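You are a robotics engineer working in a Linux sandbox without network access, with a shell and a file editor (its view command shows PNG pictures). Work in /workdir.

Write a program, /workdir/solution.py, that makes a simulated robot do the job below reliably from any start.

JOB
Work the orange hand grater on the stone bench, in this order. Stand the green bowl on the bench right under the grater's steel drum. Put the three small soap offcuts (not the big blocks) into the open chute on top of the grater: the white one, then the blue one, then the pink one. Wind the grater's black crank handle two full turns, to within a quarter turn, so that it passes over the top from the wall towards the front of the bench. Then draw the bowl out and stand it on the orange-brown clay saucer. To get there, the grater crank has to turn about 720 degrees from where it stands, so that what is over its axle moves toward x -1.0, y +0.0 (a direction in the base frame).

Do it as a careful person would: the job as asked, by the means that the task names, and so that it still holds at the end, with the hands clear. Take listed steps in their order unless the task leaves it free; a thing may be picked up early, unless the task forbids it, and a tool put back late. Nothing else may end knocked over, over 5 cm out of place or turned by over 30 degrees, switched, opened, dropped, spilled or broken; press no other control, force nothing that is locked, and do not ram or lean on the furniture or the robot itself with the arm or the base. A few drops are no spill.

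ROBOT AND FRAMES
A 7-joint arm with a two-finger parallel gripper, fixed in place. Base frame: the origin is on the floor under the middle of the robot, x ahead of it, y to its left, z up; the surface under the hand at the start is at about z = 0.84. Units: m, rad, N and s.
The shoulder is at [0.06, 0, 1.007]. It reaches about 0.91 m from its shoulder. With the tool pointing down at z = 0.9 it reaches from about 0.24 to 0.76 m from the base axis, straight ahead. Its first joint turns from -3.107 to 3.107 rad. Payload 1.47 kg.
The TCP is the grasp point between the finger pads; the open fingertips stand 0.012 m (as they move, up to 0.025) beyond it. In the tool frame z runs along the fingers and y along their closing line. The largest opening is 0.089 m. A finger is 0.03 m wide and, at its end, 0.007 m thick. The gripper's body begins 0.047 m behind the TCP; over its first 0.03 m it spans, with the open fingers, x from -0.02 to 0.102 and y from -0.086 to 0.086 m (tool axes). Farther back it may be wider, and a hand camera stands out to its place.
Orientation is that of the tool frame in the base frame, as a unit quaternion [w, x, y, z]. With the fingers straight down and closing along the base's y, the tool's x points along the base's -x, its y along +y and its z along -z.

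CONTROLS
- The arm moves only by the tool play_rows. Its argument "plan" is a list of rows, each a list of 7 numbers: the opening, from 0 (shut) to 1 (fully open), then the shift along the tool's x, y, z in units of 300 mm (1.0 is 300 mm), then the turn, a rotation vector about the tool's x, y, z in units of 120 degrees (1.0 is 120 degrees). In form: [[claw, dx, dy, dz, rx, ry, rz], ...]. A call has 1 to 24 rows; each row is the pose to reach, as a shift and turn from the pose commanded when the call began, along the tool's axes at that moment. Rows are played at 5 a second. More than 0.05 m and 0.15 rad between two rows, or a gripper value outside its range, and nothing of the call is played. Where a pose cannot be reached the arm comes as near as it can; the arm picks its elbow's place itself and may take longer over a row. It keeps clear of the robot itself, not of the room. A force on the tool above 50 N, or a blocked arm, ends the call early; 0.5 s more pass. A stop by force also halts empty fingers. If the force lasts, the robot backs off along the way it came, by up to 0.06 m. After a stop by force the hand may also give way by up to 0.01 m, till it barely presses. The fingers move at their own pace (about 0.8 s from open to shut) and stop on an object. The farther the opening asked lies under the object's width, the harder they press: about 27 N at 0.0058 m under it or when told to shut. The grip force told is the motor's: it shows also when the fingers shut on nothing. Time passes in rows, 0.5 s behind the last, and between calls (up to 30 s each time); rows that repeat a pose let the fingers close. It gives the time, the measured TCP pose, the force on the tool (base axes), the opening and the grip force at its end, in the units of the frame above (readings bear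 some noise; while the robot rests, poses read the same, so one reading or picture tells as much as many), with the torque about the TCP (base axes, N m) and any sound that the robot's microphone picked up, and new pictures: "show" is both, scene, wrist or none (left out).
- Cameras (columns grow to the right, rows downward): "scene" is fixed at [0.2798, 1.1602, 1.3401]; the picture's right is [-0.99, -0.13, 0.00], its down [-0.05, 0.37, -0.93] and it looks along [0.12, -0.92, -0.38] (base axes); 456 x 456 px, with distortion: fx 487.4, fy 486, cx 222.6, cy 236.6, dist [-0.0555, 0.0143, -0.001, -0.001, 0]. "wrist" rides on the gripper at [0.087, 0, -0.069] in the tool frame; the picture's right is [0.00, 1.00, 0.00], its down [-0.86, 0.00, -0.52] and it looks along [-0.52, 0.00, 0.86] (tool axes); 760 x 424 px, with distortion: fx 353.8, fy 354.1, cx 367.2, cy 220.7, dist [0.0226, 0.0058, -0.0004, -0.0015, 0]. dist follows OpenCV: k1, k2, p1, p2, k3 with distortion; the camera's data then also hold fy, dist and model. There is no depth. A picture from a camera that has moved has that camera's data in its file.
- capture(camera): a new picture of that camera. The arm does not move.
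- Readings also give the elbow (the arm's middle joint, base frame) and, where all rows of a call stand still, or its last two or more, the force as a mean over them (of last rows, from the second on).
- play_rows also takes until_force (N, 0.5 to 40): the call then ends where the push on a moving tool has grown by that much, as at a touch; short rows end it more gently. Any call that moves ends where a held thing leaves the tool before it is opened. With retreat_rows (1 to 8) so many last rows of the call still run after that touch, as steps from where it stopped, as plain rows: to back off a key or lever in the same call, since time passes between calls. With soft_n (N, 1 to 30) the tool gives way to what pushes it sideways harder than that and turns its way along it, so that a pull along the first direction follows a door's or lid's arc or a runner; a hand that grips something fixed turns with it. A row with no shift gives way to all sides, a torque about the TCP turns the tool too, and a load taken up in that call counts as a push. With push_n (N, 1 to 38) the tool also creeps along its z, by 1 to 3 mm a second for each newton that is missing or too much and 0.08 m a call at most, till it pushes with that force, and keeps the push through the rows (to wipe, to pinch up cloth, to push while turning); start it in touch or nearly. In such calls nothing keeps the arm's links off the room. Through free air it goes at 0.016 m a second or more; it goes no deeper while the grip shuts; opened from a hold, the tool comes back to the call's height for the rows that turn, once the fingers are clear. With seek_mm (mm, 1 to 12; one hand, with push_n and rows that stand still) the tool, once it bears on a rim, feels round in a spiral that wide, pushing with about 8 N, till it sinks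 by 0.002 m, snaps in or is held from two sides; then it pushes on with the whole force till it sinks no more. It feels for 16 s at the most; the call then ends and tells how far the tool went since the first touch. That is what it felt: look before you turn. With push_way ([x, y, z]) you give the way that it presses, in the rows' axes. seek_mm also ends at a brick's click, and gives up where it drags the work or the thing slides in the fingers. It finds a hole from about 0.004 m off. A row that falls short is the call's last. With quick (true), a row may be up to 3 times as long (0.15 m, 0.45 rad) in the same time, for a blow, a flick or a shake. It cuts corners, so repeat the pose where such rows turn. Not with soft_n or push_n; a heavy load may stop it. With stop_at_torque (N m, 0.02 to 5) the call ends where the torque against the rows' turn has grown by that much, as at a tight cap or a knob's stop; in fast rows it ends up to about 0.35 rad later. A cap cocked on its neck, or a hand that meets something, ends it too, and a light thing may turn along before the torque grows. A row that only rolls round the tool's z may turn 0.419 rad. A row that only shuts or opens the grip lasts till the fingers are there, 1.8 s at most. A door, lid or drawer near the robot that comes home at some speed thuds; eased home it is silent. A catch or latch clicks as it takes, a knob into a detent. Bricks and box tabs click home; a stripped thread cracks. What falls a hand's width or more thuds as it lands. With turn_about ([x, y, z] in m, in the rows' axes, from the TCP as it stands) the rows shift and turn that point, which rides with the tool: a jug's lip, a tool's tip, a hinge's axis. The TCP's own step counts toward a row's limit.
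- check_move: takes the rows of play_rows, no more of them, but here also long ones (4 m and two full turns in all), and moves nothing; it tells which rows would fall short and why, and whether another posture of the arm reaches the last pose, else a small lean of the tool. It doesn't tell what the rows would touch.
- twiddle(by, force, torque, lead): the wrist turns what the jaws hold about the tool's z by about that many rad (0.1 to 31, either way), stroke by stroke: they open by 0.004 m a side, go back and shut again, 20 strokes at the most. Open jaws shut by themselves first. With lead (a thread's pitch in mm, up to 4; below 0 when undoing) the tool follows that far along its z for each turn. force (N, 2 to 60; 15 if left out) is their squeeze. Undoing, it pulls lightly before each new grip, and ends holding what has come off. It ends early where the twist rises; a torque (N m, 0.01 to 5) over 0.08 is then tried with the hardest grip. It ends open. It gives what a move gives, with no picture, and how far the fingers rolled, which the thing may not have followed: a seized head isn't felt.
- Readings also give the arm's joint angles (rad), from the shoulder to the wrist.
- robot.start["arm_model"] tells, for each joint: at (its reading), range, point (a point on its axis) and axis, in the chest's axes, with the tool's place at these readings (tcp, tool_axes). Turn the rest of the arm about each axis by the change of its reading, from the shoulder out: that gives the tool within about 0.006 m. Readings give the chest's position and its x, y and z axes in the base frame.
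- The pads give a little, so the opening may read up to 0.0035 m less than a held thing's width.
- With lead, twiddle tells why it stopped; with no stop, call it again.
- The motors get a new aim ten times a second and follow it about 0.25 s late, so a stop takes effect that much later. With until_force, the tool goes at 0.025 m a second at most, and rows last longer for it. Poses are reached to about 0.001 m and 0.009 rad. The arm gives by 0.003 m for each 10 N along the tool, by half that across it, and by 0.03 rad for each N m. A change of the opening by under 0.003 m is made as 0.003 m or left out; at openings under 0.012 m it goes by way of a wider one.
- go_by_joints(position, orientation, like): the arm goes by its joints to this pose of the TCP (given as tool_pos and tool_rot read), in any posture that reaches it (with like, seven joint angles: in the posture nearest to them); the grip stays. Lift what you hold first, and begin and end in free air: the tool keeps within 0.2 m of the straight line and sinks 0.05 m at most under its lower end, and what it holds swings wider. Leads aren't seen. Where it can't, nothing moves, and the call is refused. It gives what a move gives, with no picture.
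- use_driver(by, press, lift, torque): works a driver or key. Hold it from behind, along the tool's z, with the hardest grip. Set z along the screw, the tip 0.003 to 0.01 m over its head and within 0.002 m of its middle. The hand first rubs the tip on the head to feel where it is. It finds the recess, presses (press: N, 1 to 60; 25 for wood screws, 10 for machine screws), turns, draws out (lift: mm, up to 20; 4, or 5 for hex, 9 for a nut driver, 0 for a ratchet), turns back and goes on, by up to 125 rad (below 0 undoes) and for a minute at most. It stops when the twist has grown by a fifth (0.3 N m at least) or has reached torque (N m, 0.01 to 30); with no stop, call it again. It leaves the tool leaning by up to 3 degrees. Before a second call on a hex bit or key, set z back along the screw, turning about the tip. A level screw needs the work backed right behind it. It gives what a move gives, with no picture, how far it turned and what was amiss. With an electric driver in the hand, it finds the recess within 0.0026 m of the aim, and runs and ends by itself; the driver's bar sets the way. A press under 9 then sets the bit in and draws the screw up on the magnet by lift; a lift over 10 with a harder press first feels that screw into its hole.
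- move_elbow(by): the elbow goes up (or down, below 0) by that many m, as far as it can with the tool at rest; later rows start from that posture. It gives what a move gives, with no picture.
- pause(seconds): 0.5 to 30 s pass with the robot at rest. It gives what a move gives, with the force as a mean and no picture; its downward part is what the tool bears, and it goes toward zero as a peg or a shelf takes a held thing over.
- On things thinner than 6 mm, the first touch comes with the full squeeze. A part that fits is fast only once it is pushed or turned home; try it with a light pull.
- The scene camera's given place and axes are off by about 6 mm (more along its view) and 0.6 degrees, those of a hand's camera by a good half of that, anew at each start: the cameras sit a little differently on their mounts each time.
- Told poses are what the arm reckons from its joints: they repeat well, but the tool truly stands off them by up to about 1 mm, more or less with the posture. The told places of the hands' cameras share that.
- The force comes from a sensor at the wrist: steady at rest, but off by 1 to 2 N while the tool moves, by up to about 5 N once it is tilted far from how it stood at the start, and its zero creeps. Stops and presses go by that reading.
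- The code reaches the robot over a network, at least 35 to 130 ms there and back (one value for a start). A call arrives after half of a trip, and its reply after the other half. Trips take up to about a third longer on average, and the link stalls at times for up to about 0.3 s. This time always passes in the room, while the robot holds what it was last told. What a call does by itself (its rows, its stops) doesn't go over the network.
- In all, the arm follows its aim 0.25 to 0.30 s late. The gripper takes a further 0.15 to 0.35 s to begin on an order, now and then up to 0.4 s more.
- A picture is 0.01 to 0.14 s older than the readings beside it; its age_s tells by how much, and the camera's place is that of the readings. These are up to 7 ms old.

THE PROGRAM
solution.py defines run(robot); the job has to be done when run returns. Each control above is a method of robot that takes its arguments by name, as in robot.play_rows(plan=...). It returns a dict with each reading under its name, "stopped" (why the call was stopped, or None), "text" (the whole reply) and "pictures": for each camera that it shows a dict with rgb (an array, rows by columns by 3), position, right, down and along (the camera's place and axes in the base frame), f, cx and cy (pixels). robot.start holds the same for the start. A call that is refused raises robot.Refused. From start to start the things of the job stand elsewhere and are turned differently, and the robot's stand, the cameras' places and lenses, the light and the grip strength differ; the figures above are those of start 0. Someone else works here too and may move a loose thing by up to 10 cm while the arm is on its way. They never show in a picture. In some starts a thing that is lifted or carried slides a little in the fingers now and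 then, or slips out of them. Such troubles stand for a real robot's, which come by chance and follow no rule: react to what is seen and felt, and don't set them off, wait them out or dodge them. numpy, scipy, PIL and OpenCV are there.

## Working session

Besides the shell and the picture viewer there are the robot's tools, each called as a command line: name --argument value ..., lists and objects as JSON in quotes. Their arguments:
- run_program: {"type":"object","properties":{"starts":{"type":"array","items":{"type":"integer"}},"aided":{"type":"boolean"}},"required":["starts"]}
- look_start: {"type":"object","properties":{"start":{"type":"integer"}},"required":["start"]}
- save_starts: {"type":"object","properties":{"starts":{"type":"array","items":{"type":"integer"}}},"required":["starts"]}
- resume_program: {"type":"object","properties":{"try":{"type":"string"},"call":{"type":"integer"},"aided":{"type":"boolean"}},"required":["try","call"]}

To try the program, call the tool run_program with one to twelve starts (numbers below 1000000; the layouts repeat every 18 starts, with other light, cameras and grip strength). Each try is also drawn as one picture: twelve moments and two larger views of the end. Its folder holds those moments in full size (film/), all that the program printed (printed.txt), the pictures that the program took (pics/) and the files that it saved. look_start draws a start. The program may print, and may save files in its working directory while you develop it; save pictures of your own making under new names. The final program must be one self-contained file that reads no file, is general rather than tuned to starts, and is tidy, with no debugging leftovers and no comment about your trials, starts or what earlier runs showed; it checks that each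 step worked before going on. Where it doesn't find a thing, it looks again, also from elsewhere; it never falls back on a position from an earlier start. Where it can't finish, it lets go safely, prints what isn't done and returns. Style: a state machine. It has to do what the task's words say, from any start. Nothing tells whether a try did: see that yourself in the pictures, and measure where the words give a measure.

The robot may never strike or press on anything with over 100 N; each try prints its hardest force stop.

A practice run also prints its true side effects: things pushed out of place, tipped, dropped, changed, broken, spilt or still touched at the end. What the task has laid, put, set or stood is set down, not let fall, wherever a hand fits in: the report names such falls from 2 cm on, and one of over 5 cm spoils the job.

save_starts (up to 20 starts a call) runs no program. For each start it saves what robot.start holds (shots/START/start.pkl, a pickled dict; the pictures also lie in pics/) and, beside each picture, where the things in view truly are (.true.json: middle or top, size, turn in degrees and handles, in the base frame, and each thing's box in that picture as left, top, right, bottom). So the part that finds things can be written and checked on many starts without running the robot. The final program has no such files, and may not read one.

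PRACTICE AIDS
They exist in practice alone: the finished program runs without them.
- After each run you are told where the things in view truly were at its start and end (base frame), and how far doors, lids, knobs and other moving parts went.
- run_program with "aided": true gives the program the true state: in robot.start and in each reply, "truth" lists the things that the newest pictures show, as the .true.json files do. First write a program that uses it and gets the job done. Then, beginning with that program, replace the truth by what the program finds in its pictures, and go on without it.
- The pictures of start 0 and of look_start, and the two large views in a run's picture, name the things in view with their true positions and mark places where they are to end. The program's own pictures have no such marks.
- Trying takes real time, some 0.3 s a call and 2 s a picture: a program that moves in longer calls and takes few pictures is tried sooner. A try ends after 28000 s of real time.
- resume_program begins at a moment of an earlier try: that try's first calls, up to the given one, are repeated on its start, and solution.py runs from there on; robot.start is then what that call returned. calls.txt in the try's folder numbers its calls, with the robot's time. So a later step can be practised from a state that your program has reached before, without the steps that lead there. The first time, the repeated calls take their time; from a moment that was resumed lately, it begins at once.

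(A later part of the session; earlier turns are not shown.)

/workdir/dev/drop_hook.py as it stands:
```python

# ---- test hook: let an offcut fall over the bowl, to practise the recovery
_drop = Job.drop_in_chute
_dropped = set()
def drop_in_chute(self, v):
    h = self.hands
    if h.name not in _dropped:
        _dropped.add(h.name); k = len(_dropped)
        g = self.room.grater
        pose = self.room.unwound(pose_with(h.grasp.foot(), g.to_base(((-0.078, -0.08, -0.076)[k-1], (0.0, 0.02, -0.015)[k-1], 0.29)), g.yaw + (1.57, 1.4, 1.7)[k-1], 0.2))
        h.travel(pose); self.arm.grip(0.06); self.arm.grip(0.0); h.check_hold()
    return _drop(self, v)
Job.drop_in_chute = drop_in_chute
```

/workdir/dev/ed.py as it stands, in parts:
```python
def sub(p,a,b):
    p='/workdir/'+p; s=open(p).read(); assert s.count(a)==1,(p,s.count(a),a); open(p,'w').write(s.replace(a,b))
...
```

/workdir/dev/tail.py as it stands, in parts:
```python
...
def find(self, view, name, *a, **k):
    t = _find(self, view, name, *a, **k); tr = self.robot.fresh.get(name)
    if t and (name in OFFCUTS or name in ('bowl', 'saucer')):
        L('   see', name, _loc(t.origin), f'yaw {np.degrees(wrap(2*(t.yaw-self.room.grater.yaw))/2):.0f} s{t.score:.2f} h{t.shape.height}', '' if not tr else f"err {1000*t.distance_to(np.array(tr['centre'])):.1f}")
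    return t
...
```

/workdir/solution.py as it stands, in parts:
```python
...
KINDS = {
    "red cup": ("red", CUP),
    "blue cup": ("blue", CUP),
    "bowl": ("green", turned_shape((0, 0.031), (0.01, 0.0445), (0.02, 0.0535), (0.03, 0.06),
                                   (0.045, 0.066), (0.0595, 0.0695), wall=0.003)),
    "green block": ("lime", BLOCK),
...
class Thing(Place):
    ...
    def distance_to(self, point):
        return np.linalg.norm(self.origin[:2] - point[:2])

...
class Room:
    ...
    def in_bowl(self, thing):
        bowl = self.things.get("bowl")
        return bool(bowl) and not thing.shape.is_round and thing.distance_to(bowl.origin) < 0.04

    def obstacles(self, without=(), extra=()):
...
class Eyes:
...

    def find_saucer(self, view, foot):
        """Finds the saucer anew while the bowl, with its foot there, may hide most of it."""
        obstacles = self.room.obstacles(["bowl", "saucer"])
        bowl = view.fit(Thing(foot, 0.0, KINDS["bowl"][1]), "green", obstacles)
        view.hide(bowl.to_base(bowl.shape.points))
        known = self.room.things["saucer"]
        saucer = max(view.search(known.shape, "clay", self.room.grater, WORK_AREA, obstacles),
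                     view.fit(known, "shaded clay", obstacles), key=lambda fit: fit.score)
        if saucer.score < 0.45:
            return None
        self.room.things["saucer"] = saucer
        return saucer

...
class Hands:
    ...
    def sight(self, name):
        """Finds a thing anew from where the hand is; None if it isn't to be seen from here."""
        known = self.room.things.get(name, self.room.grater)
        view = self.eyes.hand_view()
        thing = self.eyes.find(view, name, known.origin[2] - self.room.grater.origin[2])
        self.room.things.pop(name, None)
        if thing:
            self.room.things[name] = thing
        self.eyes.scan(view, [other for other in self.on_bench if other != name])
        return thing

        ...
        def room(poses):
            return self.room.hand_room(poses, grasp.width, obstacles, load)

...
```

```bash
cd /workdir && cat src/6_job.py
```

```text
# ---------------------------------------------------------------------------- the job

class Job:
    """The state machine. Each state does one step, checks it and returns the next state; after
    a trouble the hand gets clear and the same state runs again."""

    MOST_RUNS = 20
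    STROKE = rad(36)
    CHUTE_PITCHES = (10, 15, 20, 25, 30, 37)

    def __init__(self, robot):
        self.robot = robot
        self.hands = Hands(robot)
        self.arm, self.room, self.eyes = self.hands.arm, self.hands.room, self.hands.eyes
        self.in_chute = []
        self.crank_goal = None
        self.to_do = ["the bowl under the drum",
                      *(f"the {name} into the chute" for name in OFFCUTS),
                      "two turns of the crank", "the bowl onto the saucer"]

    def run(self):
        state, troubled, runs = self.find_grater, False, Counter()
        while state:
            runs[state] += 1
            if runs[state] > self.MOST_RUNS:
                state = None if state == self.give_up else self.give_up
                continue
            try:
                if troubled:
                    self.hands.get_clear()
                state, troubled = state(), False
            except (Trouble, self.robot.Refused) as trouble:
                print(f"{state.__name__}: {trouble}")
                troubled = True
        print("Not done: " + "; ".join(self.to_do) if self.to_do else "The job is done.")

    def tick(self, step):
        if step in self.to_do:
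            self.to_do.remove(step)

    def find_grater(self):
        shoulder = self.arm.kinematics.shoulder
        self.room.grater = None
        scene = self.eyes.scene_view()
        guess = spot_grater([scene, self.eyes.hand_view()], shoulder)
        for azimuth in (self.arm.kinematics.azimuth(guess.origin), *rad([0, -45, -90, 45, 90])):
            target = np.r_[shoulder[:2], BENCH_Z + CHUTE_TOP] + 0.64 * heading(azimuth)
            self.arm.take_posture(*self.room.rest(azimuth))
            self.arm.move(viewing_pose(target, 0.4, azimuth, rad(35)))
            views = [self.eyes.hand_view()]
            for evidence in (views + [scene], views):
                grater, _ = measure_grater(views, spot_grater(evidence, shoulder))
                if grater.score > 0.6:
                    self.room.grater = grater
                    return self.inspect_grater
        raise Trouble("the grater can't be seen")

    def inspect_grater(self):
        views = [self.hands.look_from(0, 0, CHUTE_TOP, *sight)
                 for sight in ((0.38, 0, 38), (0.27, 50, 22), (0.23, 0, 8), (0.27, -40, 25))]
        views = [view for view in views if view]
        if len(views) < 2:
            raise Trouble("the chute can't be seen from enough sides")
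        grater, mount = measure_grater(views, self.room.grater)
        if grater.score < 0.45:
            raise Trouble("the chute's outline doesn't fit")
        self.room.grater, self.eyes.mount = grater, mount
        self.read_crank(views)
        self.crank_goal = self.room.crank_angle + 4 * np.pi
        for view in views:
            self.eyes.scan(view, KINDS)
        return self.survey

    def survey(self):
        self.hands.survey(["bowl", "saucer", *OFFCUTS], least=3)
        return self.make_room

    def make_room(self):
        """Moves offcuts that lie in the bowl, where it goes, or where the hand can't take them
        for the chute once it stands there."""
        bowl = Thing(self.room.spot(), 0.0, KINDS["bowl"][1])
        for name in OFFCUTS[len(self.in_chute):]:
            bar = self.hands.locate(name)
            if self.room.in_bowl(bar) or bar.distance_to(bowl.origin) < 0.105 or \
                    not self.hands.choose_grasp(name, self.chute_grasps(name), [bowl], ["bowl"]):
                self.shift_offcut(name)
        return self.place_bowl

    def shifting_grasps(self, bar):
        if self.room.in_bowl(bar):
            return bar_grasps(bar, self.room.grater, bar.shape.height - 0.0135,
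                              margins=(0.012, 0.006))
        return bar_grasps(bar, self.room.grater, 0.02)

    def shift_offcut(self, name):
        """Where the bowl is in the way, that is moved first."""
        try:
            self.hands.pick(name, self.shifting_grasps)
        except OutOfReach:
            if self.hands.locate("bowl").distance_to(self.room.things[name].origin) < 0.2:
                self.pick_bowl()
                self.room.things.pop(name, None)
                self.hands.put_aside()
            raise
        self.hands.put_aside()

    def pick_bowl(self):
        self.hands.pick("bowl", lambda bowl: rim_grasps(self.room.grater))

    def bowl_is_placed(self, tolerance):
        bowl = self.hands.sight("bowl") or self.hands.locate("bowl")
        return bowl.distance_to(self.room.spot()) < tolerance

    def place_bowl(self):
        if self.hands.locate("bowl").distance_to(self.room.spot()) > 0.008:
            self.pick_bowl()
            visit = self.hands.visit_for(self.room.spot())
            if visit is None:
                raise Trouble("there is no room for the bowl under the drum")
            self.hands.travel(visit.door[-1])
            self.hands.set_down(visit)
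            if not self.bowl_is_placed(0.01):
                raise Trouble("the bowl isn't right under the drum")
        self.tick("the bowl under the drum")
        return self.feed if len(self.in_chute) < len(OFFCUTS) else self.check_bowl

    def chute_grasps(self, name):
        """The last offcut is held high, so that the fingers stay above its neighbours."""
        depth = 0.016 if name == OFFCUTS[-1] else 0.02
        return lambda bar: bar_grasps(bar, self.room.grater, depth, for_chute=True)

    def next_offcut(self):
        """Its name and its side: the first two go against the chute's side walls, to leave room
        for the last one between them."""
        return OFFCUTS[len(self.in_chute)], (1, -1, 0)[len(self.in_chute)]

    def feed(self):
        name, side = self.next_offcut()
        if name not in self.room.things and self.look_in_chute(name) is not None:
            return self.settle
        try:
            self.hands.pick(name, self.chute_grasps(name))
        except OutOfReach:
            return self.make_room
        self.drop_in_chute(0.017 * side)
        return self.settle

    def look_in_chute(self, name):
        for sight in ((0.19, 0, 0), (0.2, 0, 12), (0.24, 20, 20)):
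            if view := self.hands.look_from(0, 0, DRUM_TOP, *sight):
                if (v := place_in_chute(view, self.room.grater, name)) is not None:
                    return v
        return None

    def settle(self):
        """Sees that the offcut lies in the chute, and pushes it to its side."""
        name, side = self.next_offcut()
        for margin in (0.007, 0.004, 0.012):
            v = self.look_in_chute(name)
            if v is None:
                self.hands.note_lost(name)
                return self.feed
            if not side or self.push_to_wall(KINDS[name][1], side, side * v - margin):
                break
        self.hands.on_bench = [kind for kind in self.hands.on_bench if kind != name]
        self.in_chute.append(KINDS[name][1])
        self.tick(f"the {name} into the chute")
        return self.feed if len(self.in_chute) < len(OFFCUTS) else self.check_bowl

    def drop_in_chute(self, v):
        """Lays the held offcut on the drum and lifts the hand out."""
        hands, grater, grasp = self.hands, self.room.grater, self.hands.grasp

        def pose_at(v, h, pitch):
            return self.room.unwound(
                pose_with(grasp.foot(), grater.to_base((0, v, h)), grater.yaw, pitch))

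        # The way in leads from a side, so that an offcut that slips misses the bowl.
        flank = np.copysign(0.13, grater.to_local(self.arm.pose[:3])[1])
        over = CHUTE_TOP + 0.027
        obstacles = self.room.obstacles()
        for side, pitch in itertools.product((flank, -flank), rad(self.CHUTE_PITCHES)):
            gate, above = pose_at(side, over, pitch), pose_at(v, over, pitch)
            gap, _, joints = hands.plan(gate, obstacles, grasp.width)
            way = between(gate, [above, pose_at(0.05, over, pitch), pose_at(-0.05, over, pitch)])
            if min(gap, self.room.hand_room(way, grasp.width, obstacles),
                   self.room.arm_room(joints, way, obstacles)[0]) > 0.008:
                break
        else:
            raise Trouble("the chute is out of reach")
        hands.travel(gate)
        self.arm.go(above, step=0.02)
        hands.check_hold()

        # The offcut goes in tilted, near end first. Between two others it can come down only
        # until the fingers' corners are just over these.
        if len(self.in_chute) < 2:
            floor, leeway = DRUM_TOP - 0.004, 0.012 + OFFCUT_LENGTH / 2 * np.sin(pitch)
        else:
            corner = axes(above) @ (grasp.point - grasp.foot())
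            floor = DRUM_TOP + max(shape.height for shape in self.in_chute) + 0.001 - corner[2]
            leeway = 0.004
        for shift in (0, 0.003, -0.003):
            self.arm.go(pose_at(v + shift, over - 0.006, pitch), step=0.004,
                        until_force=hands.TOUCH)
            short = hands.lower(pose_at(v + shift, floor, pitch))
            hands.check_hold()
            if short < leeway:
                break
            self.arm.go(pose_at(v + shift, over - 0.006, pitch))
        else:
            self.arm.go(above)
            raise Trouble(f"the {hands.name} doesn't go into the chute")
        hands.let_go(grasp.width + 0.006)
        self.arm.go(raised(self.arm.pose, over + 0.005 - floor - short), step=0.01)

    def push_to_wall(self, shape, side, middle):
        """Slides the offcut along the drum with one finger, while the other passes outside the
        wall; tells whether the finger was stopped one offcut's width from that wall."""
        hands, grater = self.hands, self.room.grater

        def pad_at(v, h):
            corner = (-FINGER_HALF_WIDTH, side * FULL_OPENING / 2, fingertip(FULL_OPENING))
            return self.room.unwound(
                pose_with(corner, grater.to_base((-0.008, side * v, h)), grater.yaw, pitch))

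        start = max(-0.006 if self.in_chute else -0.026, middle - OFFCUT_WIDTH / 2)
        end = CHUTE_INNER[1] - OFFCUT_WIDTH
        low = DRUM_TOP + shape.height - 0.011
        for pitch in rad(self.CHUTE_PITCHES[2:]):
            if hands.reach(pad_at(start, CHUTE_TOP + 0.012)):
                break
        else:
            raise Trouble("the chute is out of reach")
        home = False
        if hands.lower(pad_at(start, low)) < 0.004:
            touched = self.arm.move(pad_at(end + 0.005, low), step=0.0015, until_force=hands.TOUCH)
            home = touched and np.linalg.norm((self.arm.pose - pad_at(end, low))[:2]) < 0.004
            self.arm.go(shifted(self.arm.pose, -side * 0.003 * heading(grater.yaw + np.pi / 2)))
        self.arm.go(raised(self.arm.pose, 0.04), step=0.015)
        return home

    def check_bowl(self):
        """Before winding: the bowl still stands under the drum."""
        self.hands.rest()
        self.hands.look_from(SPOUT_U, 0, 0.03, 0.42, 0, 27)
        return self.wind if self.bowl_is_placed(0.012) else self.place_bowl

    def read_crank(self, views):
        angle = measure_crank([view for view in views if view], self.room) if any(views) else None
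        if angle is None:
            raise Trouble("the crank's handle can't be seen")
        self.room.crank_angle += wrap(angle - self.room.crank_angle)

    def look_at_crank(self):
        self.read_crank([self.hands.look_from(0, -0.1, AXLE_H, *sight)
                         for sight in ((0.32, 0, 12), (0.33, 10, 32))])

    def crank_pose(self, angle, v, lean):
        """The hand leans away from the hub, with its closing line across the handle."""
        return self.room.unwound(pose_with((0, 0, 0.004), self.room.on_handle(angle, v),
                                           self.room.grater.yaw - np.pi / 2, rad(-20), lean))

    def off_crank(self, pose):
        """Where the fingers are clear of the handle, straight away from its axis."""
        along = heading(self.room.grater.yaw + np.pi / 2)
        way = -np.cross(along, np.cross(axes(pose)[:, 2], along))
        return shifted(pose, 0.055 * way / np.linalg.norm(way))

    def plan_stroke(self, angle, turn):
        """The poses of one stroke, in which the hand turns along with the crank."""
        obstacles = self.room.obstacles(["handle"])
        strokes = []
        for v, lean in itertools.product((-0.115, -0.125), (17, 8, -1, 26)):
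            poses = [self.crank_pose(angle + step, v, rad(lean) + step)
                     for step in np.linspace(0, turn, 7)]
            room, joints = self.room.arm_room(self.arm.joints, between(self.arm.pose, poses),
                                              obstacles)
            room = min(room, self.room.hand_room(poses, HANDLE_WIDTH + 0.012, obstacles))
            straight_wrist = max(0, 0.3 - abs(joints[5]))
            strokes.append((min(room, 0.012) - 1e-4 * abs(lean - 17) - 0.02 * straight_wrist,
                            room, poses))
        _, room, poses = max(strokes, key=lambda stroke: stroke[0])
        if room < 0:
            raise Trouble("there is no room for the hand at the crank")
        return poses

    def wind(self):
        """Turns the crank stroke by stroke, letting the handle go between them."""
        self.hands.rest()
        self.look_at_crank()
        if abs(self.crank_goal - self.room.crank_angle) < rad(12):
            self.tick("two turns of the crank")
            return self.serve
        self.hands.set_opening(HANDLE_WIDTH + 0.024)
        self.hands.travel(self.off_crank(self.crank_pose(self.room.crank_angle, -0.115, rad(17))))
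        angles = np.linspace(self.room.crank_angle, self.crank_goal, 1 + int(np.ceil(
            abs(self.crank_goal - self.room.crank_angle) / self.STROKE - 0.1)))
        for count, (angle, following) in enumerate(zip(angles, angles[1:])):
            poses = self.plan_stroke(angle, following - angle)
            if count:
                self.arm.go(poses[0], turn=0.1, pivot=np.array([0, 0, 0.004]), loaded=True)
            else:
                self.arm.go(poses[0], step=0.005, until_force=8)
            self.arm.grip(0.0)
            if abs(self.arm.width - HANDLE_WIDTH) > 0.005:
                raise Trouble("the fingers missed the crank's handle")
            self.arm.go(*poses[1:], loaded=True, until_force=40)
            self.room.crank_angle = following
            self.arm.grip(HANDLE_WIDTH + 0.012)
        self.arm.go(self.off_crank(self.arm.pose), step=0.015)
        return self.wind

    def serve(self):
        hands = self.hands
        hands.locate("saucer")
        self.pick_bowl()
        for _ in range(4):
            saucer = self.room.things["saucer"]
            visit = hands.visit_for(saucer.to_base((0, 0, SAUCER_FLOOR)), without=["saucer"])
            if visit is None:
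                raise Trouble("there is no room for the bowl on the saucer")
            hands.travel(raised(visit.door[-1], 0.005))
            shift = self.find_saucer_with_bowl_in_hand().origin - saucer.origin
            if np.linalg.norm(shift) < 0.012:
                break
        else:
            raise Trouble("the saucer doesn't stay in its place")
        hands.travel(shifted(visit.door[-1], shift))
        hands.set_down(Visit(visit.grasp, shifted(visit.pose, shift),
                             [shifted(pose, shift) for pose in visit.door]))
        return self.check_saucer

    def find_saucer_with_bowl_in_hand(self):
        """Where the bowl hides the saucer, it is carried a little to each side in turn."""
        pose = self.arm.pose
        aside = [0.1 * heading(pose[3] + rad(way)) for way in (180, 90, -90, 0)]
        for shift in (np.zeros(3), *aside):
            if shift.any() and not self.hands.reach(shifted(pose, shift)):
                continue
            foot = self.arm.pose[:3] + axes(self.arm.pose) @ self.hands.grasp.foot()
            if saucer := self.eyes.find_saucer(self.eyes.hand_view(), foot):
                return saucer
        del self.room.things["saucer"]
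        raise Trouble("the saucer isn't where it was seen")

    def check_saucer(self):
        """Looks for the saucer's rim under the bowl, if need be from other sides."""
        bowl = self.hands.sight("bowl") or self.hands.locate("bowl")
        u, v, _ = self.room.grater.to_local(bowl.origin)
        views = itertools.chain([self.eyes.hand_view()], (
            self.hands.look_from(u, v, 0, 0.27, turn, 35) for turn in (90, -90, 45, -45, 0)))
        saucer = next(filter(None, (self.eyes.find_saucer(view, bowl.origin)
                                    for view in views if view)), None)
        if saucer is None or saucer.distance_to(bowl.origin) > 0.012:
            return self.serve
        self.tick("the bowl onto the saucer")
        return self.withdraw

    def withdraw(self):
        self.hands.travel(self.room.rest()[0])
        return None

    def give_up(self):
        """Leaves nothing in the hand."""
        self.hands.get_clear()
        return None


def run(robot):
    Job(robot).run()
```

```bash
cd /workdir && cat src/2_planning.py src/3_arm.py; cat dev/tail.py dev/ed.py dev/lg.sh; cat dev/t_inb2.py
```

```text
# ---------------------------------------------------------------------------- planning

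class Kinematics:
    """The arm's joints, from the model that comes with the start."""

    def __init__(self, start):
        model = start["arm_model"]
        chest, turn = np.array(start["chest position"]), np.array(start["chest axes"]).T
        self.rest, self.limits = np.array(model["at"]), np.array(model["range"])
        self.points = np.array(model["point"]) @ turn.T + chest
        self.joint_axes = np.array(model["axis"]) @ turn.T
        self.joint_axes /= np.linalg.norm(self.joint_axes, axis=1, keepdims=True)
        self.tcp = turn @ model["tcp"] + chest
        self.tool = turn @ np.array(model["tool_axes"]).T
        self.shoulder = self.points[0]

    def azimuth(self, point):
        return np.arctan2(point[1] - self.shoulder[1], point[0] - self.shoulder[0])

    def forward(self, joints):
        """The TCP, the tool's axes, and each joint's point and axis."""
        turn, shift = np.eye(3), np.zeros(3)
        points, joint_axes = np.empty((7, 3)), np.empty((7, 3))
        for i in range(7):
            points[i], joint_axes[i] = turn @ self.points[i] + shift, turn @ self.joint_axes[i]
            step = cv2.Rodrigues(joint_axes[i] * (joints[i] - self.rest[i]))[0]
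            turn, shift = step @ turn, step @ (shift - points[i]) + points[i]
        return turn @ self.tcp + shift, turn @ self.tool, points, joint_axes

    def follow(self, joints, pose, steps=6):
        """Joints for a pose by the least change, as the arm picks them, and what is missing."""
        wanted = axes(pose)
        for _ in range(steps):
            tcp, tool, points, joint_axes = self.forward(joints)
            error = np.r_[pose[:3] - tcp, 0.3 * cv2.Rodrigues(wanted @ tool.T)[0].ravel()]
            if np.linalg.norm(error) < 5e-4:
                break
            jacobian = np.vstack([np.cross(joint_axes, tcp - points).T, 0.3 * joint_axes.T])
            change = jacobian.T @ np.linalg.solve(jacobian @ jacobian.T + 1e-4 * np.eye(6), error)
            joints = joints + change * min(1.0, 0.3 / np.abs(change).max())
        return joints, np.linalg.norm(error), points, joint_axes

    def can_reach(self, pose):
        """A quick test that the wrist, set back and aside from the TCP, is within arm's length."""
        x, y, z = (self.shoulder - backed(pose, 0.247)[:3]) @ axes(pose)
        return np.hypot(np.hypot(x, y) - 0.076, z) < 0.638

    def slack(self, joints):
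        """The angle left to the nearest joint limit, or to a stretched or folded elbow."""
        return min((joints - self.limits[:, 0]).min(), (self.limits[:, 1] - joints).min(),
                   joints[3] - 0.7, 3.0 - joints[3])


def finger_balls(opening):
    """Balls (x, y, z, radius) in the tool frame that fill the fingers."""
    tip = fingertip(opening)
    return np.array([(x, side * (opening / 2 + radius), tip - depth, radius)
                     for side in (-1, 1) for x in (-0.011, 0, 0.011)
                     for depth, radius in ((0.003, 0.004), (0.016, 0.007), (0.027, 0.007),
                                           (0.038, 0.007))])


def hand_balls(opening):
    """The same for the knuckles, the body, its connector box and the camera."""
    swing = np.arccos((opening / 2 - 0.009) / 0.055) - rad(25.5)
    knuckle = np.array([0.035 + 0.046 * np.cos(swing), -0.091 + 0.046 * np.sin(swing)])
    root = np.array([opening / 2 + 0.012, fingertip(opening) - 0.05])
    balls = [(0, side * y, z, 0.011) for side in (-1, 1)
             for y, z in (knuckle, (knuckle + root) / 2, root)]
    balls += [(x, y, -0.058, 0.012) for x in (-0.011, 0.011) for y in np.linspace(-0.043, 0.043, 6)]
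    balls += [(x, y, z, 0.02) for z, half in ((-0.08, 0.009), (-0.105, 0.014), (-0.13, 0.018))
              for x in (-half, half) for y in np.linspace(-0.034, 0.034, 4)]
    balls += [(-0.047, y, z, 0.013) for y in (-0.008, 0.008) for z in (-0.09, -0.108)]
    balls += [(0, 0, z, 0.044) for z in (-0.165, -0.2, -0.24)]
    balls += [(0.087, 0, -0.076, 0.02), (0.068, 0, -0.095, 0.009), (0.05, 0, -0.11, 0.009)]
    return np.array(balls)


def load_balls(thing, pose):
    """The same for a thing that the tool holds at this pose."""
    points = (thing.to_base(thing.shape.points[::3]) - pose[:3]) @ axes(pose)
    return np.c_[points, np.zeros(len(points))]


def placed(balls, pose):
    return np.c_[balls[:, :3] @ axes(pose).T + pose[:3], balls[:, 3]]


def arm_balls(points, joint_axes):
    """Balls in the base frame that fill the wrist and the forearm."""
    elbow, wrist = points[3], points[5]
    middles = [wrist - back * joint_axes[4] + aside * joint_axes[5]
               for back, aside in ((0, -0.045), (0, 0), (0, 0.04), (0.05, -0.038), (0.1, -0.028),
                                   (0.07, 0), (0.14, -0.008), (0.21, 0))]
    middles += [(elbow + middles[-1]) / 2, elbow]
    return np.c_[middles, np.full(len(middles), 0.058)]


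def gaps(prisms, points):
    """Each point's distance from the nearest of some upright prisms with rounded corners."""
    if not len(prisms):
        return np.ones(len(points))
    offset = points[:, None] - prisms[:, :3]
    c, s, corner = np.cos(prisms[:, 3]), np.sin(prisms[:, 3]), prisms[:, 7]
    a = np.abs(offset[..., 0] * c + offset[..., 1] * s) - prisms[:, 4] + corner
    b = np.abs(offset[..., 1] * c - offset[..., 0] * s) - prisms[:, 5] + corner
    side = np.hypot(np.maximum(a, 0), np.maximum(b, 0)) + np.minimum(np.maximum(a, b), 0) - corner
    side = np.maximum(side, -side - prisms[:, 8])
    up = np.abs(offset[..., 2]) - prisms[:, 6]
    gap = np.hypot(np.maximum(side, 0), np.maximum(up, 0)) + np.minimum(np.maximum(side, up), 0)
    return gap.min(axis=1)


def gap_to(prisms, balls):
    return (gaps(prisms, balls[:, :3]) - balls[:, 3]).min()


def between(start, waypoints, step=0.04, turn=0.13, pivot=np.zeros(3)):
    """Poses in short steps through the waypoints; the tool point `pivot` goes straight."""
    poses = []
    for end in waypoints:
        a, b = (shifted(pose, axes(pose) @ pivot) for pose in (start, end))
        angle = np.abs(b[3:] - a[3:]).sum()
        length = np.linalg.norm(b[:3] - a[:3]) + angle * np.linalg.norm(pivot)
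        count = int(np.ceil(max(length / step, angle / turn, 1)))
        for k in range(1, count + 1):
            middle = a + (b - a) * k / count
            poses.append(pose_with(pivot, middle[:3], *middle[3:]))
        start = end
    return poses


class Room:
    """What is known to stand where, and how much room a move leaves."""

    ROOMY = 0.02

    def __init__(self, kinematics):
        self.kinematics = kinematics
        self.grater = None
        self.crank_angle = 0.0
        self.things = {}

    def on_handle(self, angle, v):
        """A point of the handle's axis; the angle grows from the wall's side over the top."""
        return self.grater.to_base((CRANK_RADIUS * np.cos(angle), v,
                                    AXLE_H + CRANK_RADIUS * np.sin(angle)))

    def handle(self, angle):
        foot = self.on_handle(angle, np.mean(HANDLE_V)) - (0, 0, HANDLE_WIDTH / 2)
        return Thing(foot, self.grater.yaw + np.pi / 2, HANDLE)

    def spot(self):
        return self.grater.to_base((SPOUT_U, 0, 0))

    def in_bowl(self, thing):
        bowl = self.things.get("bowl")
        return bool(bowl) and not thing.shape.is_round and thing.distance_to(bowl.origin) < 0.04

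    def obstacles(self, without=(), extra=()):
        things = [thing for name, thing in self.things.items()
                  if name not in without and not self.in_bowl(thing)]
        prisms = [prism for thing in (*things, *extra) for prism in thing.prisms()]
        if self.grater is not None:
            for box in np.reshape(FITTINGS, (-1, 3, 2)):
                prisms.append([*self.grater.to_base(box.mean(axis=1)), self.grater.yaw,
                               *(box[:, 1] - box[:, 0]) / 2, 0, np.inf])
            if "handle" not in without:
                prisms += self.handle(self.crank_angle).prisms()
        return np.reshape(prisms, (-1, 9))

    def hand_room(self, poses, opening, obstacles, load=None):
        """The least gap that the hand and its load leave at these poses."""
        bench = BENCH_Z if self.grater is None else self.grater.origin[2]
        column = [*self.kinematics.shoulder[:2], bench, 0, 0.075, 0.075, 0.25, 0.075, np.inf]
        ends = finger_balls(opening) if load is None else np.vstack([finger_balls(opening), load])
        body = hand_balls(opening)
        ends, body = (np.vstack([placed(balls, pose) for pose in poses]) for balls in (ends, body))
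        return min(gap_to(np.vstack([obstacles, column]), np.vstack([ends, body])),
                   (body[:, 2] - body[:, 3]).min() - bench)

    def arm_room(self, joints, poses, obstacles):
        """The least gap of the arm's links, or less where it runs short of reach or joint
        travel; and the joints at the end."""
        bench = BENCH_Z if self.grater is None else self.grater.origin[2]
        enough = min(0.15, self.kinematics.slack(joints) - 0.01)
        room, balls = 1.0, []
        for pose in poses:
            joints, missing, points, joint_axes = self.kinematics.follow(joints, pose)
            slack = self.kinematics.slack(joints)
            if missing > 0.003 or slack < enough - 0.1:
                return -1.0, joints
            room = min(room, self.ROOMY + 0.15 * (slack - enough))
            balls.append(arm_balls(points, joint_axes))
        balls = np.vstack(balls)
        over_bench = (balls[:, 2] - balls[:, 3]).min() - bench
        return min(room, gap_to(obstacles, balls), over_bench), joints

    def unwound(self, pose):
        """The same pose, with the yaw that keeps the last joint within its half turn."""
        azimuth = self.kinematics.azimuth(pose)
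        return np.r_[pose[:3], azimuth + wrap(pose[3] - azimuth), pose[4:]]

    def rest(self, azimuth=None, swivel=0):
        """A pose high over the bench and an easy posture for it, with the elbow upright or
        swivelled to a side (1 or -1)."""
        azimuth = self.kinematics.azimuth(self.spot()) if azimuth is None else azimuth
        place = np.r_[self.kinematics.shoulder[:2], BENCH_Z + 0.42] + 0.33 * heading(azimuth)
        joints = np.array([azimuth, -0.6, 0, 1.83, 0, 1.56, 0])
        return np.r_[place, azimuth, rad(20), 0], \
            joints + swivel * np.array([0.55, 0, -0.27, 0, -0.26, 0, 0.24])

    def detours(self, start, end):
        """Ways from one pose to another, the plainest first."""
        yield [end]
        for lift in (0.02, 0.05, 0.1, 0.2):
            level = max(start[2], end[2], min(start[2], end[2]) + lift)
            yield [raised(start, level - start[2]), raised(end, level - end[2]), end]
            if self.grater is None:
                continue
            for lane in (-0.17, -0.26):
                a, b = (shifted(pose, heading(self.grater.yaw)
                                * min(0, lane - self.grater.to_local(pose[:3])[0]))
                        for pose in (start, end))
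                a, b = (raised(pose, max(0, min(start[2], end[2]) + lift - pose[2]))
                        for pose in (a, b))
                yield [a, b, end]
                yield [a, raised(b, level - b[2]), end]
                yield [np.r_[(a[:3] + b[:3]) / 2, (start[3:] + end[3:]) / 2], end]
                yield [np.r_[a[:3], end[3:]], b, end]

    def route(self, joints, start, end, opening, obstacles, load=None, pivot=np.zeros(3)):
        """The first roomy way, or else the roomiest: (gap, waypoints, joints at the end)."""
        wanted = min(self.ROOMY, self.hand_room([start, end], opening, obstacles, load) - 0.002)
        best = (-1.0, [end], joints)
        for waypoints in self.detours(start, end):
            room = self.hand_room(between(start, waypoints, 0.02, pivot=pivot), opening,
                                  obstacles, load)
            if room <= max(best[0], min(0.0, wanted)):
                continue
            arm, last = self.arm_room(joints, between(start, waypoints, pivot=pivot), obstacles)
            if min(room, arm) > best[0]:
                best = (min(room, arm), waypoints, last)
            if best[0] >= wanted:
                break
        return best


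# ---------------------------------------------------------------------------- moving

class Trouble(Exception):
    """A step didn't work; the state machine decides what to do next."""


class OutOfReach(Trouble):
    """No grasp on a thing leaves room for the hand."""

    def __init__(self, name):
        super().__init__(f"the hand doesn't fit round the {name}")


class Arm:
    """Plays poses on the robot and keeps its latest readings."""

    ROWS_PER_CALL = 24
    SHORT = "the arm fell short"

    def __init__(self, robot):
        self.robot = robot
        self.reading = robot.start
        self.kinematics = Kinematics(robot.start)
        self.opening = FULL_OPENING
        self.stuck_at = []
        azimuth = self.kinematics.azimuth(self.reading["tool_pos"])
        self.pose = self.measured(azimuth - self.joints[6])

    @property
    def joints(self):
        return np.array(self.reading["joint angles"])

    @property
    def width(self):
        return self.reading["opening"]

    def measured(self, near_yaw):
        w, x, y, z = self.reading["tool_rot"]
        turn = Rotation.from_quat([x, y, z, w]) * Rotation.from_rotvec([np.pi, 0, 0])
        yaw, lean, pitch = turn.as_euler("ZXY")
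        return np.r_[self.reading["tool_pos"], near_yaw + wrap(yaw - near_yaw), -pitch, lean]

    def play(self, poses, loaded=False, **options):
        """Plays one call; returns why it stopped, or None. Under a load the arm gives, so the
        next rows then count from the last pose asked instead of the measured one."""
        tool = axes(self.pose)
        plan = [[self.opening / FULL_OPENING, *(pose[:3] - self.pose[:3]) @ tool / 0.3,
                 *Rotation.from_matrix(tool.T @ axes(pose)).as_rotvec() / rad(120)]
                for pose in poses]
        self.reading = self.robot.play_rows(plan=np.array(plan).tolist(), **options)
        self.pose = self.measured((self.pose[3] + poses[-1][3]) / 2)
        if self.reading["stopped"]:
            return self.reading["stopped"]
        if np.linalg.norm(self.pose[:3] - poses[-1][:3]) > (0.02 if loaded else 0.012) or \
                np.abs(self.pose[3:] - poses[-1][3:]).max() > (0.08 if loaded else 0.06):
            return self.SHORT
        if loaded:
            self.pose = poses[-1]
        return None

    def move(self, *waypoints, step=0.04, turn=0.13, pivot=np.zeros(3), **options):
        """Goes through the waypoints; returns why it stopped short, or None."""
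        poses = between(self.pose, waypoints, step, turn, pivot)
        while poses:
            count = 1
            while count < min(len(poses), self.ROWS_PER_CALL) and \
                    np.abs(poses[count][3:] - self.pose[3:]).sum() < 2.6:
                count += 1
            part, poses = poses[:count], poses[count:]
            if stopped := self.play(part, **options):
                return stopped
            if poses:
                poses = between(self.pose, poses[:1], 0.048, 0.145) + poses[1:]
        return None

    def go(self, *waypoints, **options):
        """A move that is expected to meet nothing."""
        if stopped := self.move(*waypoints, **options):
            if "left the tool" not in stopped:
                self.stuck_at.append(waypoints[-1])
            raise Trouble(stopped)

    def reluctance(self, pose):
        """A penalty for a pose that winds the last joint far, or is like one that has failed."""
        wound = abs(pose[3] - self.kinematics.azimuth(pose))
        failures = sum(np.linalg.norm(pose[:3] - stuck[:3]) < 0.12
                       and abs(wrap(pose[3] - stuck[3])) < rad(40) for stuck in self.stuck_at)
        return 0.03 * max(0, wound - 2.2) + 0.02 * failures

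    def grip(self, opening):
        self.opening = opening
        self.play([self.pose] * 2, loaded=True)

    def take_posture(self, pose, joints):
        """Goes to a pose by the joints; tells whether the arm could."""
        x, y, z, w = Rotation.from_matrix(axes(pose)).as_quat().tolist()
        try:
            self.reading = self.robot.go_by_joints(position=pose[:3].tolist(),
                                                   orientation=[w, x, y, z], like=joints.tolist())
        except self.robot.Refused:
            return False
        self.pose = self.measured(pose[3])
        return True


# ---- dev logging (not part of the final program)
import time as _time
_log = open('log.txt', 'w')
def L(*a):
    print(*a, file=_log, flush=True)
np.set_printoptions(precision=3, suppress=True, linewidth=200)
_J = {}
def _loc(p):
    g = _J['job'].room.grater
    if g is None: return np.round(p, 3)
    return np.r_[g.to_local(p[:3]), np.degrees([p[3] - g.yaw, p[4], p[5]]).round()] if len(p) == 6 else g.to_local(p)
def _truth(r):
    out = {}
    for t in r.get('truth', []) or []:
        n = t['name']
        if n == 'soap offcut': n = {0.016: 'white', 0.019: 'blue', 0.022: 'pink'}.get(round(min(t['size']), 3), 'x') + ' offcut'
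        n = {'grating bowl': 'bowl', 'drip dish': 'saucer'}.get(n, n)
        out[n] = t
    return out
class Spy:
    def __init__(self, robot):
        self.r = robot; self.Refused = robot.Refused; self.start = robot.start; self.n = 0; self.truth = _truth(robot.start); self.fresh = {}
    def __getattr__(self, name):
        f = getattr(self.r, name)
        def call(**k):
            r = f(**k); self.n += 1
            if name == 'capture':
                self.fresh = _truth(r); self.truth.update(self.fresh)
                L(f'#{self.n} capture', k['camera'], ' '.join(f"{n.split()[0]}{_loc(np.array(t['centre']))}t{t.get('tilt')}" for n, t in self.fresh.items() if n in KINDS), 'crank', self.fresh.get('grater crank', {}).get('now'))
            elif name != 'play_rows': L(f'#{self.n}', name, k, np.array(r.get('joint angles')), r['stopped'])
            return r
        return call
_play = Arm.play
def play(self, poses, loaded=False, **o):
    st = _play(self, poses, loaded, **o); r = self.reading
    L(f"#{self.robot.n} t{r['t']:.0f} n{len(poses)} {_loc(self.measured(poses[-1][3]))} w{r['opening']:.4f} F{np.array(r['ft_force']).round(1)} q{np.array(r['joint angles']).round(2)}", o.get('until_force', ''), (st or '')[:70], r['text'][r['text'].find('sound'):][:80].split('\n')[0] if 'sound' in r['text'] else '')
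    if not st and (np.linalg.norm(np.array(r['tool_pos']) - poses[-1][:3]) > 0.008 or np.abs(self.measured(poses[-1][3])[3:] - poses[-1][3:]).max() > 0.05): L('   SHORT want', _loc(poses[-1]), r['text'][:420].replace('\n', ' | '))
    return st
Arm.play = play
_find = Eyes.find
def find(self, view, name, *a, **k):
    t = _find(self, view, name, *a, **k); tr = self.robot.fresh.get(name)
    if t and (name in OFFCUTS or name in ('bowl', 'saucer')):
        L('   see', name, _loc(t.origin), f'yaw {np.degrees(wrap(2*(t.yaw-self.room.grater.yaw))/2):.0f} s{t.score:.2f} h{t.shape.height}', '' if not tr else f"err {1000*t.distance_to(np.array(tr['centre'])):.1f}")
    return t
Eyes.find = find
def _wrap(cls, name):
    f = getattr(cls, name)
    def g(self, *a, **k):
        L('==', name, *[x for x in a if isinstance(x, (str, float, int))]); t = _time.time()
        try: r = f(self, *a, **k)
        except Exception as e:
            L('!!', name, repr(e)); raise
        if isinstance(r, Visit): L('   visit', _loc(r.pose), 'open', round(r.grasp.opening, 3), 'door', _loc(r.door[-1])[:3], f'{_time.time()-t:.1f}s')
        if isinstance(r, Thing): L('   ->', _loc(r.origin), round(r.score, 2))
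        if name in ('look_in_chute', 'push_to_wall'): L('   v', r)
        if name == 'inspect_grater': L('   mount', *self.eyes.mount.round(5)); L('   graterat', *self.room.grater.origin.round(4), round(self.room.grater.yaw, 4))
        if name in ('read_crank',): L('   crank', np.degrees(self.room.crank_angle).round(1))
        if name in ('inspect_grater', 'find_grater') and 'grater bowl spot' in self.robot.truth:
            sp = self.robot.truth['grater bowl spot']; L('   grater err', 1000 * (self.room.grater.to_local(sp['top']) - (SPOUT_U, 0, 0)), np.degrees(wrap(self.room.grater.yaw - rad(sp['yaw'] - 90))).round(2), self.room.grater.score)
        return r
    g.__name__ = name; setattr(cls, name, g)
for _n in list(vars(Job)):
    if _n not in ('run', 'tick', 'crank_pose', 'off_crank', 'next_offcut', 'chute_grasps', 'plan_stroke', 'shifting_grasps') and not _n.startswith('_') and callable(vars(Job)[_n]): _wrap(Job, _n)
_wrap(Eyes, 'find_saucer')
for _n in ('rest', 'survey', 'choose', 'pick', 'set_down', 'put_aside', 'get_clear', 'travel'): _wrap(Hands, _n)
def run(robot):
    job = _J['job'] = Job(Spy(robot)); job.run()
def sub(p,a,b):
    p='/workdir/'+p; s=open(p).read(); assert s.count(a)==1,(p,s.count(a),a); open(p,'w').write(s.replace(a,b))
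def between(p,a,b,new):
    """replace from the start of a up to (not including) b"""
    p='/workdir/'+p; s=open(p).read(); assert s.count(a)==1,(p,s.count(a),a); i=s.index(a); j=s.index(b,i) if b else len(s); open(p,'w').write(s[:i]+new+s[j:])
G,P,A,V,H,J=['src/'+n+'.py' for n in ('1_geometry','2_planning','3_arm','4_vision','5_hands','6_job')]; T='dev/tail.py'
#!/bin/bash
# lg.sh run from to : compact log
sed -n "$2,$3p" /workdir/runs/$1/log.txt | sed 's/ q\[[^]]*\]//; s/  */ /g; s/stopped in row \([0-9]*\): /STOP\1 /; s/the force on the tool changed.*/touch/' | awk '/capture/{ if (ENVIRON["CAP"]) print; next} {print}' | cut -c1-${W:-170}
exec(open('/workdir/dev/runlib.py').read())
for rd,ns,name in (('022_start50',(243,250),'blue offcut'),('022_start89',(315,322),'pink offcut')):
    rd='runs/'+rd
    L=open(rd+'/log.txt').read().split('\n')
    g=[l for l in L if 'graterat' in l][0].split()[1:]; G=Place(np.array(g[:3],float),float(g[3]))
    for r in run_views(rd):
        if r[0] not in ns: continue
        tr={m[0]:np.array(m[1].split(),float) for m in re.findall(r'(\w+)\[([^\]]*)\]',r[6])}
        v=view_of(r); true=G.to_base(tr[name.split()[0]]*(1,1,0))
        for z in (0,0.004):
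            s=v.fit(Thing(true+(0.002,0.001,z),v.pose[3],KINDS[name][1]),KINDS[name][0]); print(name,z,round(s.score,2),(s.origin-true)@about_z(v.pose[3]), np.degrees(s.yaw-v.pose[3]))
        print(v.edges(s,KINDS[name][0],0.0018)[3].round(1))
```

```bash
cd /workdir && cat > /tmp/e.py <<'EOF'
exec(open('/workdir/dev/ed.py').read())
sub(V,'''    def find_saucer(self, view, foot):''','''    def confirm_in_bowl(self, view, name):
        """An offcut known to lie in the bowl, if the view bears that out; or None. From close by
        its sides look as green as the bowl, so its outline can't be measured anew."""
        known = self.room.things.get(name)
        if known is None or not self.room.in_bowl(known):
            return None
        fit = view.fit(known, KINDS[name][0], self.room.obstacles([name]))
        return known if fit.score > 0.3 and fit.distance_to(known.origin) < 0.013 else None

    def find_saucer(self, view, foot):''')
sub(H,'''        thing = self.eyes.find(view, name, known.origin[2] - self.room.grater.origin[2])
''','''        thing = self.eyes.find(view, name, known.origin[2] - self.room.grater.origin[2]) \\
            or self.eyes.confirm_in_bowl(view, name)
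''')
EOF
python /tmp/e.py && cat src/*.py dev/tail.py dev/drop_hook.py > solution.py && python -c "import ast;ast.parse(open('solution.py').read())"
```

```text
(no output)
```

run_program --starts '[50,89]' --aided true

```text
start 50: the program ran to its end; ended at 954 s after 491 calls; force stops 0; side effects: scrap1 was dropped, not set down; scrap3 was dropped, not set down; scrap2 was dropped, not set down; picture: runs/023_start50/film.png
truly, at the start (base frame, m): grating bowl middle [0.354, 0.231, 0.87], turned -121.0 degrees; grater bowl spot top [0.646, 0.17, 0.84], turned 90.0 degrees; soap offcut middle [0.518, 0.294, 0.848], turned -143.0 degrees; grater chute top [0.676, 0.17, 1.089], turned 90.0 degrees; soap offcut middle [0.451, 0.0, 0.849], turned -130.0 degrees; soap offcut middle [0.482, 0.102, 0.851], turned 173.0 degrees; grater crank middle [0.68, 0.162, 1.04], turned to -0.0 degrees (shut 0.0, open 360.0); drip dish middle [0.404, 0.554, 0.847], turned -36.0 degrees
truly, at the end (base frame, m): grating bowl middle [0.403, 0.553, 0.874], turned -179.0 degrees; grater bowl spot top [0.646, 0.17, 0.84], turned 90.0 degrees; soap offcut middle [0.665, 0.135, 1.096], turned 180.0 degrees; soap offcut middle [0.665, 0.17, 1.098], turned 180.0 degrees; grater crank middle [0.68, 0.162, 1.04], turned to 718.2 degrees (shut 0.0, open 360.0); drip dish middle [0.404, 0.554, 0.847], turned -36.0 degrees; doser gate lever middle [0.659, -0.115, 1.092], turned to -0.0 degrees (shut 0.0, open 60.0); powder pot middle [0.366, -0.14, 0.88], turned 90.0 degrees
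truly, parts that move: grater crank turns from 0 (shut) to 360 (open) degrees: -0 at the start, -0 to 718.2 on the way, 718.2 at the end; doser gate lever turns from 0 (shut) to 60 (open) degrees: -0 at the start, -0 to -0 on the way, -0 at the end; doser lever turns from 0 (shut) to 46 (open) degrees: -0 at the start, -0 to -0 on the way, -0 at the end; soap press lever turns from 0 (shut) to 82 (open) degrees: -0 at the start, -0 to -0 on the way, -0 at the end; melter valve turns from 0 (shut) to 90 (open) degrees: 0 at the start, 0 to 0 on the way, 0 at the end; right soap bench drawer slides from 0 (shut) to 321 (open) mm: 0 at the start, 0 to 0 on the way, 0 at the end; middle soap bench drawer slides from 0 (shut) to 321 (open) mm: 0 at the start, 0 to 0 on the way, 0 at the end
feed: the white offcut slipped out of the fingers
make_room: the hand doesn't fit round the white offcut
feed: the blue offcut slipped out of the fingers
make_room: the hand doesn't fit round the blue offcut
feed: the pink offcut slipped out of the fingers
make_room: the hand doesn't fit round the pink offcut
The job is done.

start 89: the program ran to its end; ended at 1078 s after 556 calls; force stops 0; side effects: scrap1 was dropped, not set down; scrap2 was dropped, not set down; scrap3 was dropped, not set down; picture: runs/023_start89/film.png
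truly, at the start (base frame, m): grating bowl middle [0.264, -0.115, 0.87], turned -41.0 degrees; grater bowl spot top [0.506, -0.266, 0.84], turned 45.0 degrees; soap offcut middle [0.711, -0.168, 0.848], turned 114.0 degrees; grater chute top [0.527, -0.287, 1.089], turned 45.0 degrees; soap offcut middle [0.167, -0.347, 0.849], turned -103.0 degrees; soap offcut middle [0.161, -0.441, 0.851], turned -51.0 degrees; grater crank middle [0.525, -0.296, 1.04], turned to -0.0 degrees (shut 0.0, open 360.0); drip dish middle [0.473, 0.029, 0.847], turned 29.0 degrees; doser gate lever middle [0.314, -0.476, 1.092], turned to -0.0 degrees (shut 0.0, open 60.0); doser lever middle [0.29, -0.618, 1.203], turned to -0.0 degrees (shut 0.0, open 46.0); powder pot middle [0.089, -0.287, 0.88], turned 45.0 degrees; powder cup middle [0.025, -0.379, 0.88], turned 45.0 degrees
truly, at the end (base frame, m): grating bowl middle [0.471, 0.031, 0.874], turned -63.0 degrees; grater bowl spot top [0.506, -0.266, 0.84], turned 45.0 degrees; soap offcut middle [0.491, -0.309, 1.104], turned -45.0 degrees; soap offcut middle [0.519, -0.28, 1.097], turned -45.0 degrees; grater crank middle [0.525, -0.296, 1.04], turned to 719.8 degrees (shut 0.0, open 360.0); drip dish middle [0.473, 0.029, 0.847], turned 29.0 degrees; doser gate lever middle [0.314, -0.476, 1.092], turned to -0.0 degrees (shut 0.0, open 60.0)
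truly, parts that move: grater crank turns from 0 (shut) to 360 (open) degrees: -0 at the start, -0.1 to 719.8 on the way, 719.8 at the end; doser gate lever turns from 0 (shut) to 60 (open) degrees: -0 at the start, -0 to -0 on the way, -0 at the end; doser lever turns from 0 (shut) to 46 (open) degrees: -0 at the start, -0 to -0 on the way, -0 at the end; soap press lever turns from 0 (shut) to 82 (open) degrees: -0 at the start, -0 to -0 on the way, -0 at the end; melter valve turns from 0 (shut) to 90 (open) degrees: 0 at the start, 0 to 0 on the way, 0 at the end; right soap bench drawer slides from 0 (shut) to 321 (open) mm: 0 at the start, 0 to 0 on the way, 0 at the end; clay filter tap turns from 0 (shut) to 90 (open) degrees: 0 at the start, 0 to 0 on the way, 0 at the end
feed: the white offcut slipped out of the fingers
make_room: the hand doesn't fit round the white offcut
feed: the blue offcut slipped out of the fingers
feed: the pink offcut slipped out of the fingers
make_room: the hand doesn't fit round the pink offcut
feed: the pink offcut doesn't go into the chute
The job is done.
```

```bash
cd /workdir && ls runs | tail -5 && grep -n "== drop_in_chute\|== settle\|== push_to_wall\|!!\|^   v \|== wind\|== feed" runs/023_start89/log.txt | cut -c1-150
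```

```text
021_start89
022_start50
022_start89
023_start50
023_start89
138:== feed
164:!! feed Trouble('the white offcut slipped out of the fingers')
169:== feed
178:   v None
202:!! pick OutOfReach("the hand doesn't fit round the white offcut")
227:!! pick OutOfReach("the hand doesn't fit round the white offcut")
260:!! shift_offcut OutOfReach("the hand doesn't fit round the white offcut")
261:!! make_room OutOfReach("the hand doesn't fit round the white offcut")
351:== feed
373:== drop_in_chute 0.017
382:== settle
387:   v 0.01603821656050962
388:== push_to_wall 1 0.00903821656050962
394:   v True
395:== feed
421:!! feed Trouble('the blue offcut slipped out of the fingers')
426:== feed
435:   v None
459:!! pick OutOfReach("the hand doesn't fit round the blue offcut")
530:== feed
550:== drop_in_chute -0.017
560:== settle
565:   v -0.016999999999999967
566:== push_to_wall -1 0.009999999999999967
572:   v None
580:   v None
581:== feed
585:   v -0.03599999999999998
586:== settle
590:   v -0.03599999999999998
591:== push_to_wall -1 0.028999999999999984
597:   v None
601:   v -0.03599999999999998
602:== push_to_wall -1 0.03199999999999999
608:   v None
612:   v -0.03599999999999998
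613:== push_to_wall -1 0.023999999999999983
619:   v None
620:== feed
644:!! feed Trouble('the pink offcut slipped out of the fingers')
649:== feed
658:   v None
691:!! pick OutOfReach("the hand doesn't fit round the pink offcut")
712:!! pick OutOfReach("the hand doesn't fit round the pink offcut")
740:!! shift_offcut OutOfReach("the hand doesn't fit round the pink offcut")
741:!! make_room OutOfReach("the hand doesn't fit round the pink offcut")
818:== feed
839:== drop_in_chute 0.0
853:!! drop_in_chute Trouble("the pink offcut doesn't go into the chute")
854:!! feed Trouble("the pink offcut doesn't go into the chute")
870:== feed
888:== drop_in_chute 0.0
899:== settle
904:   v 0.003965957446808563
913:== wind
1009:== wind
```

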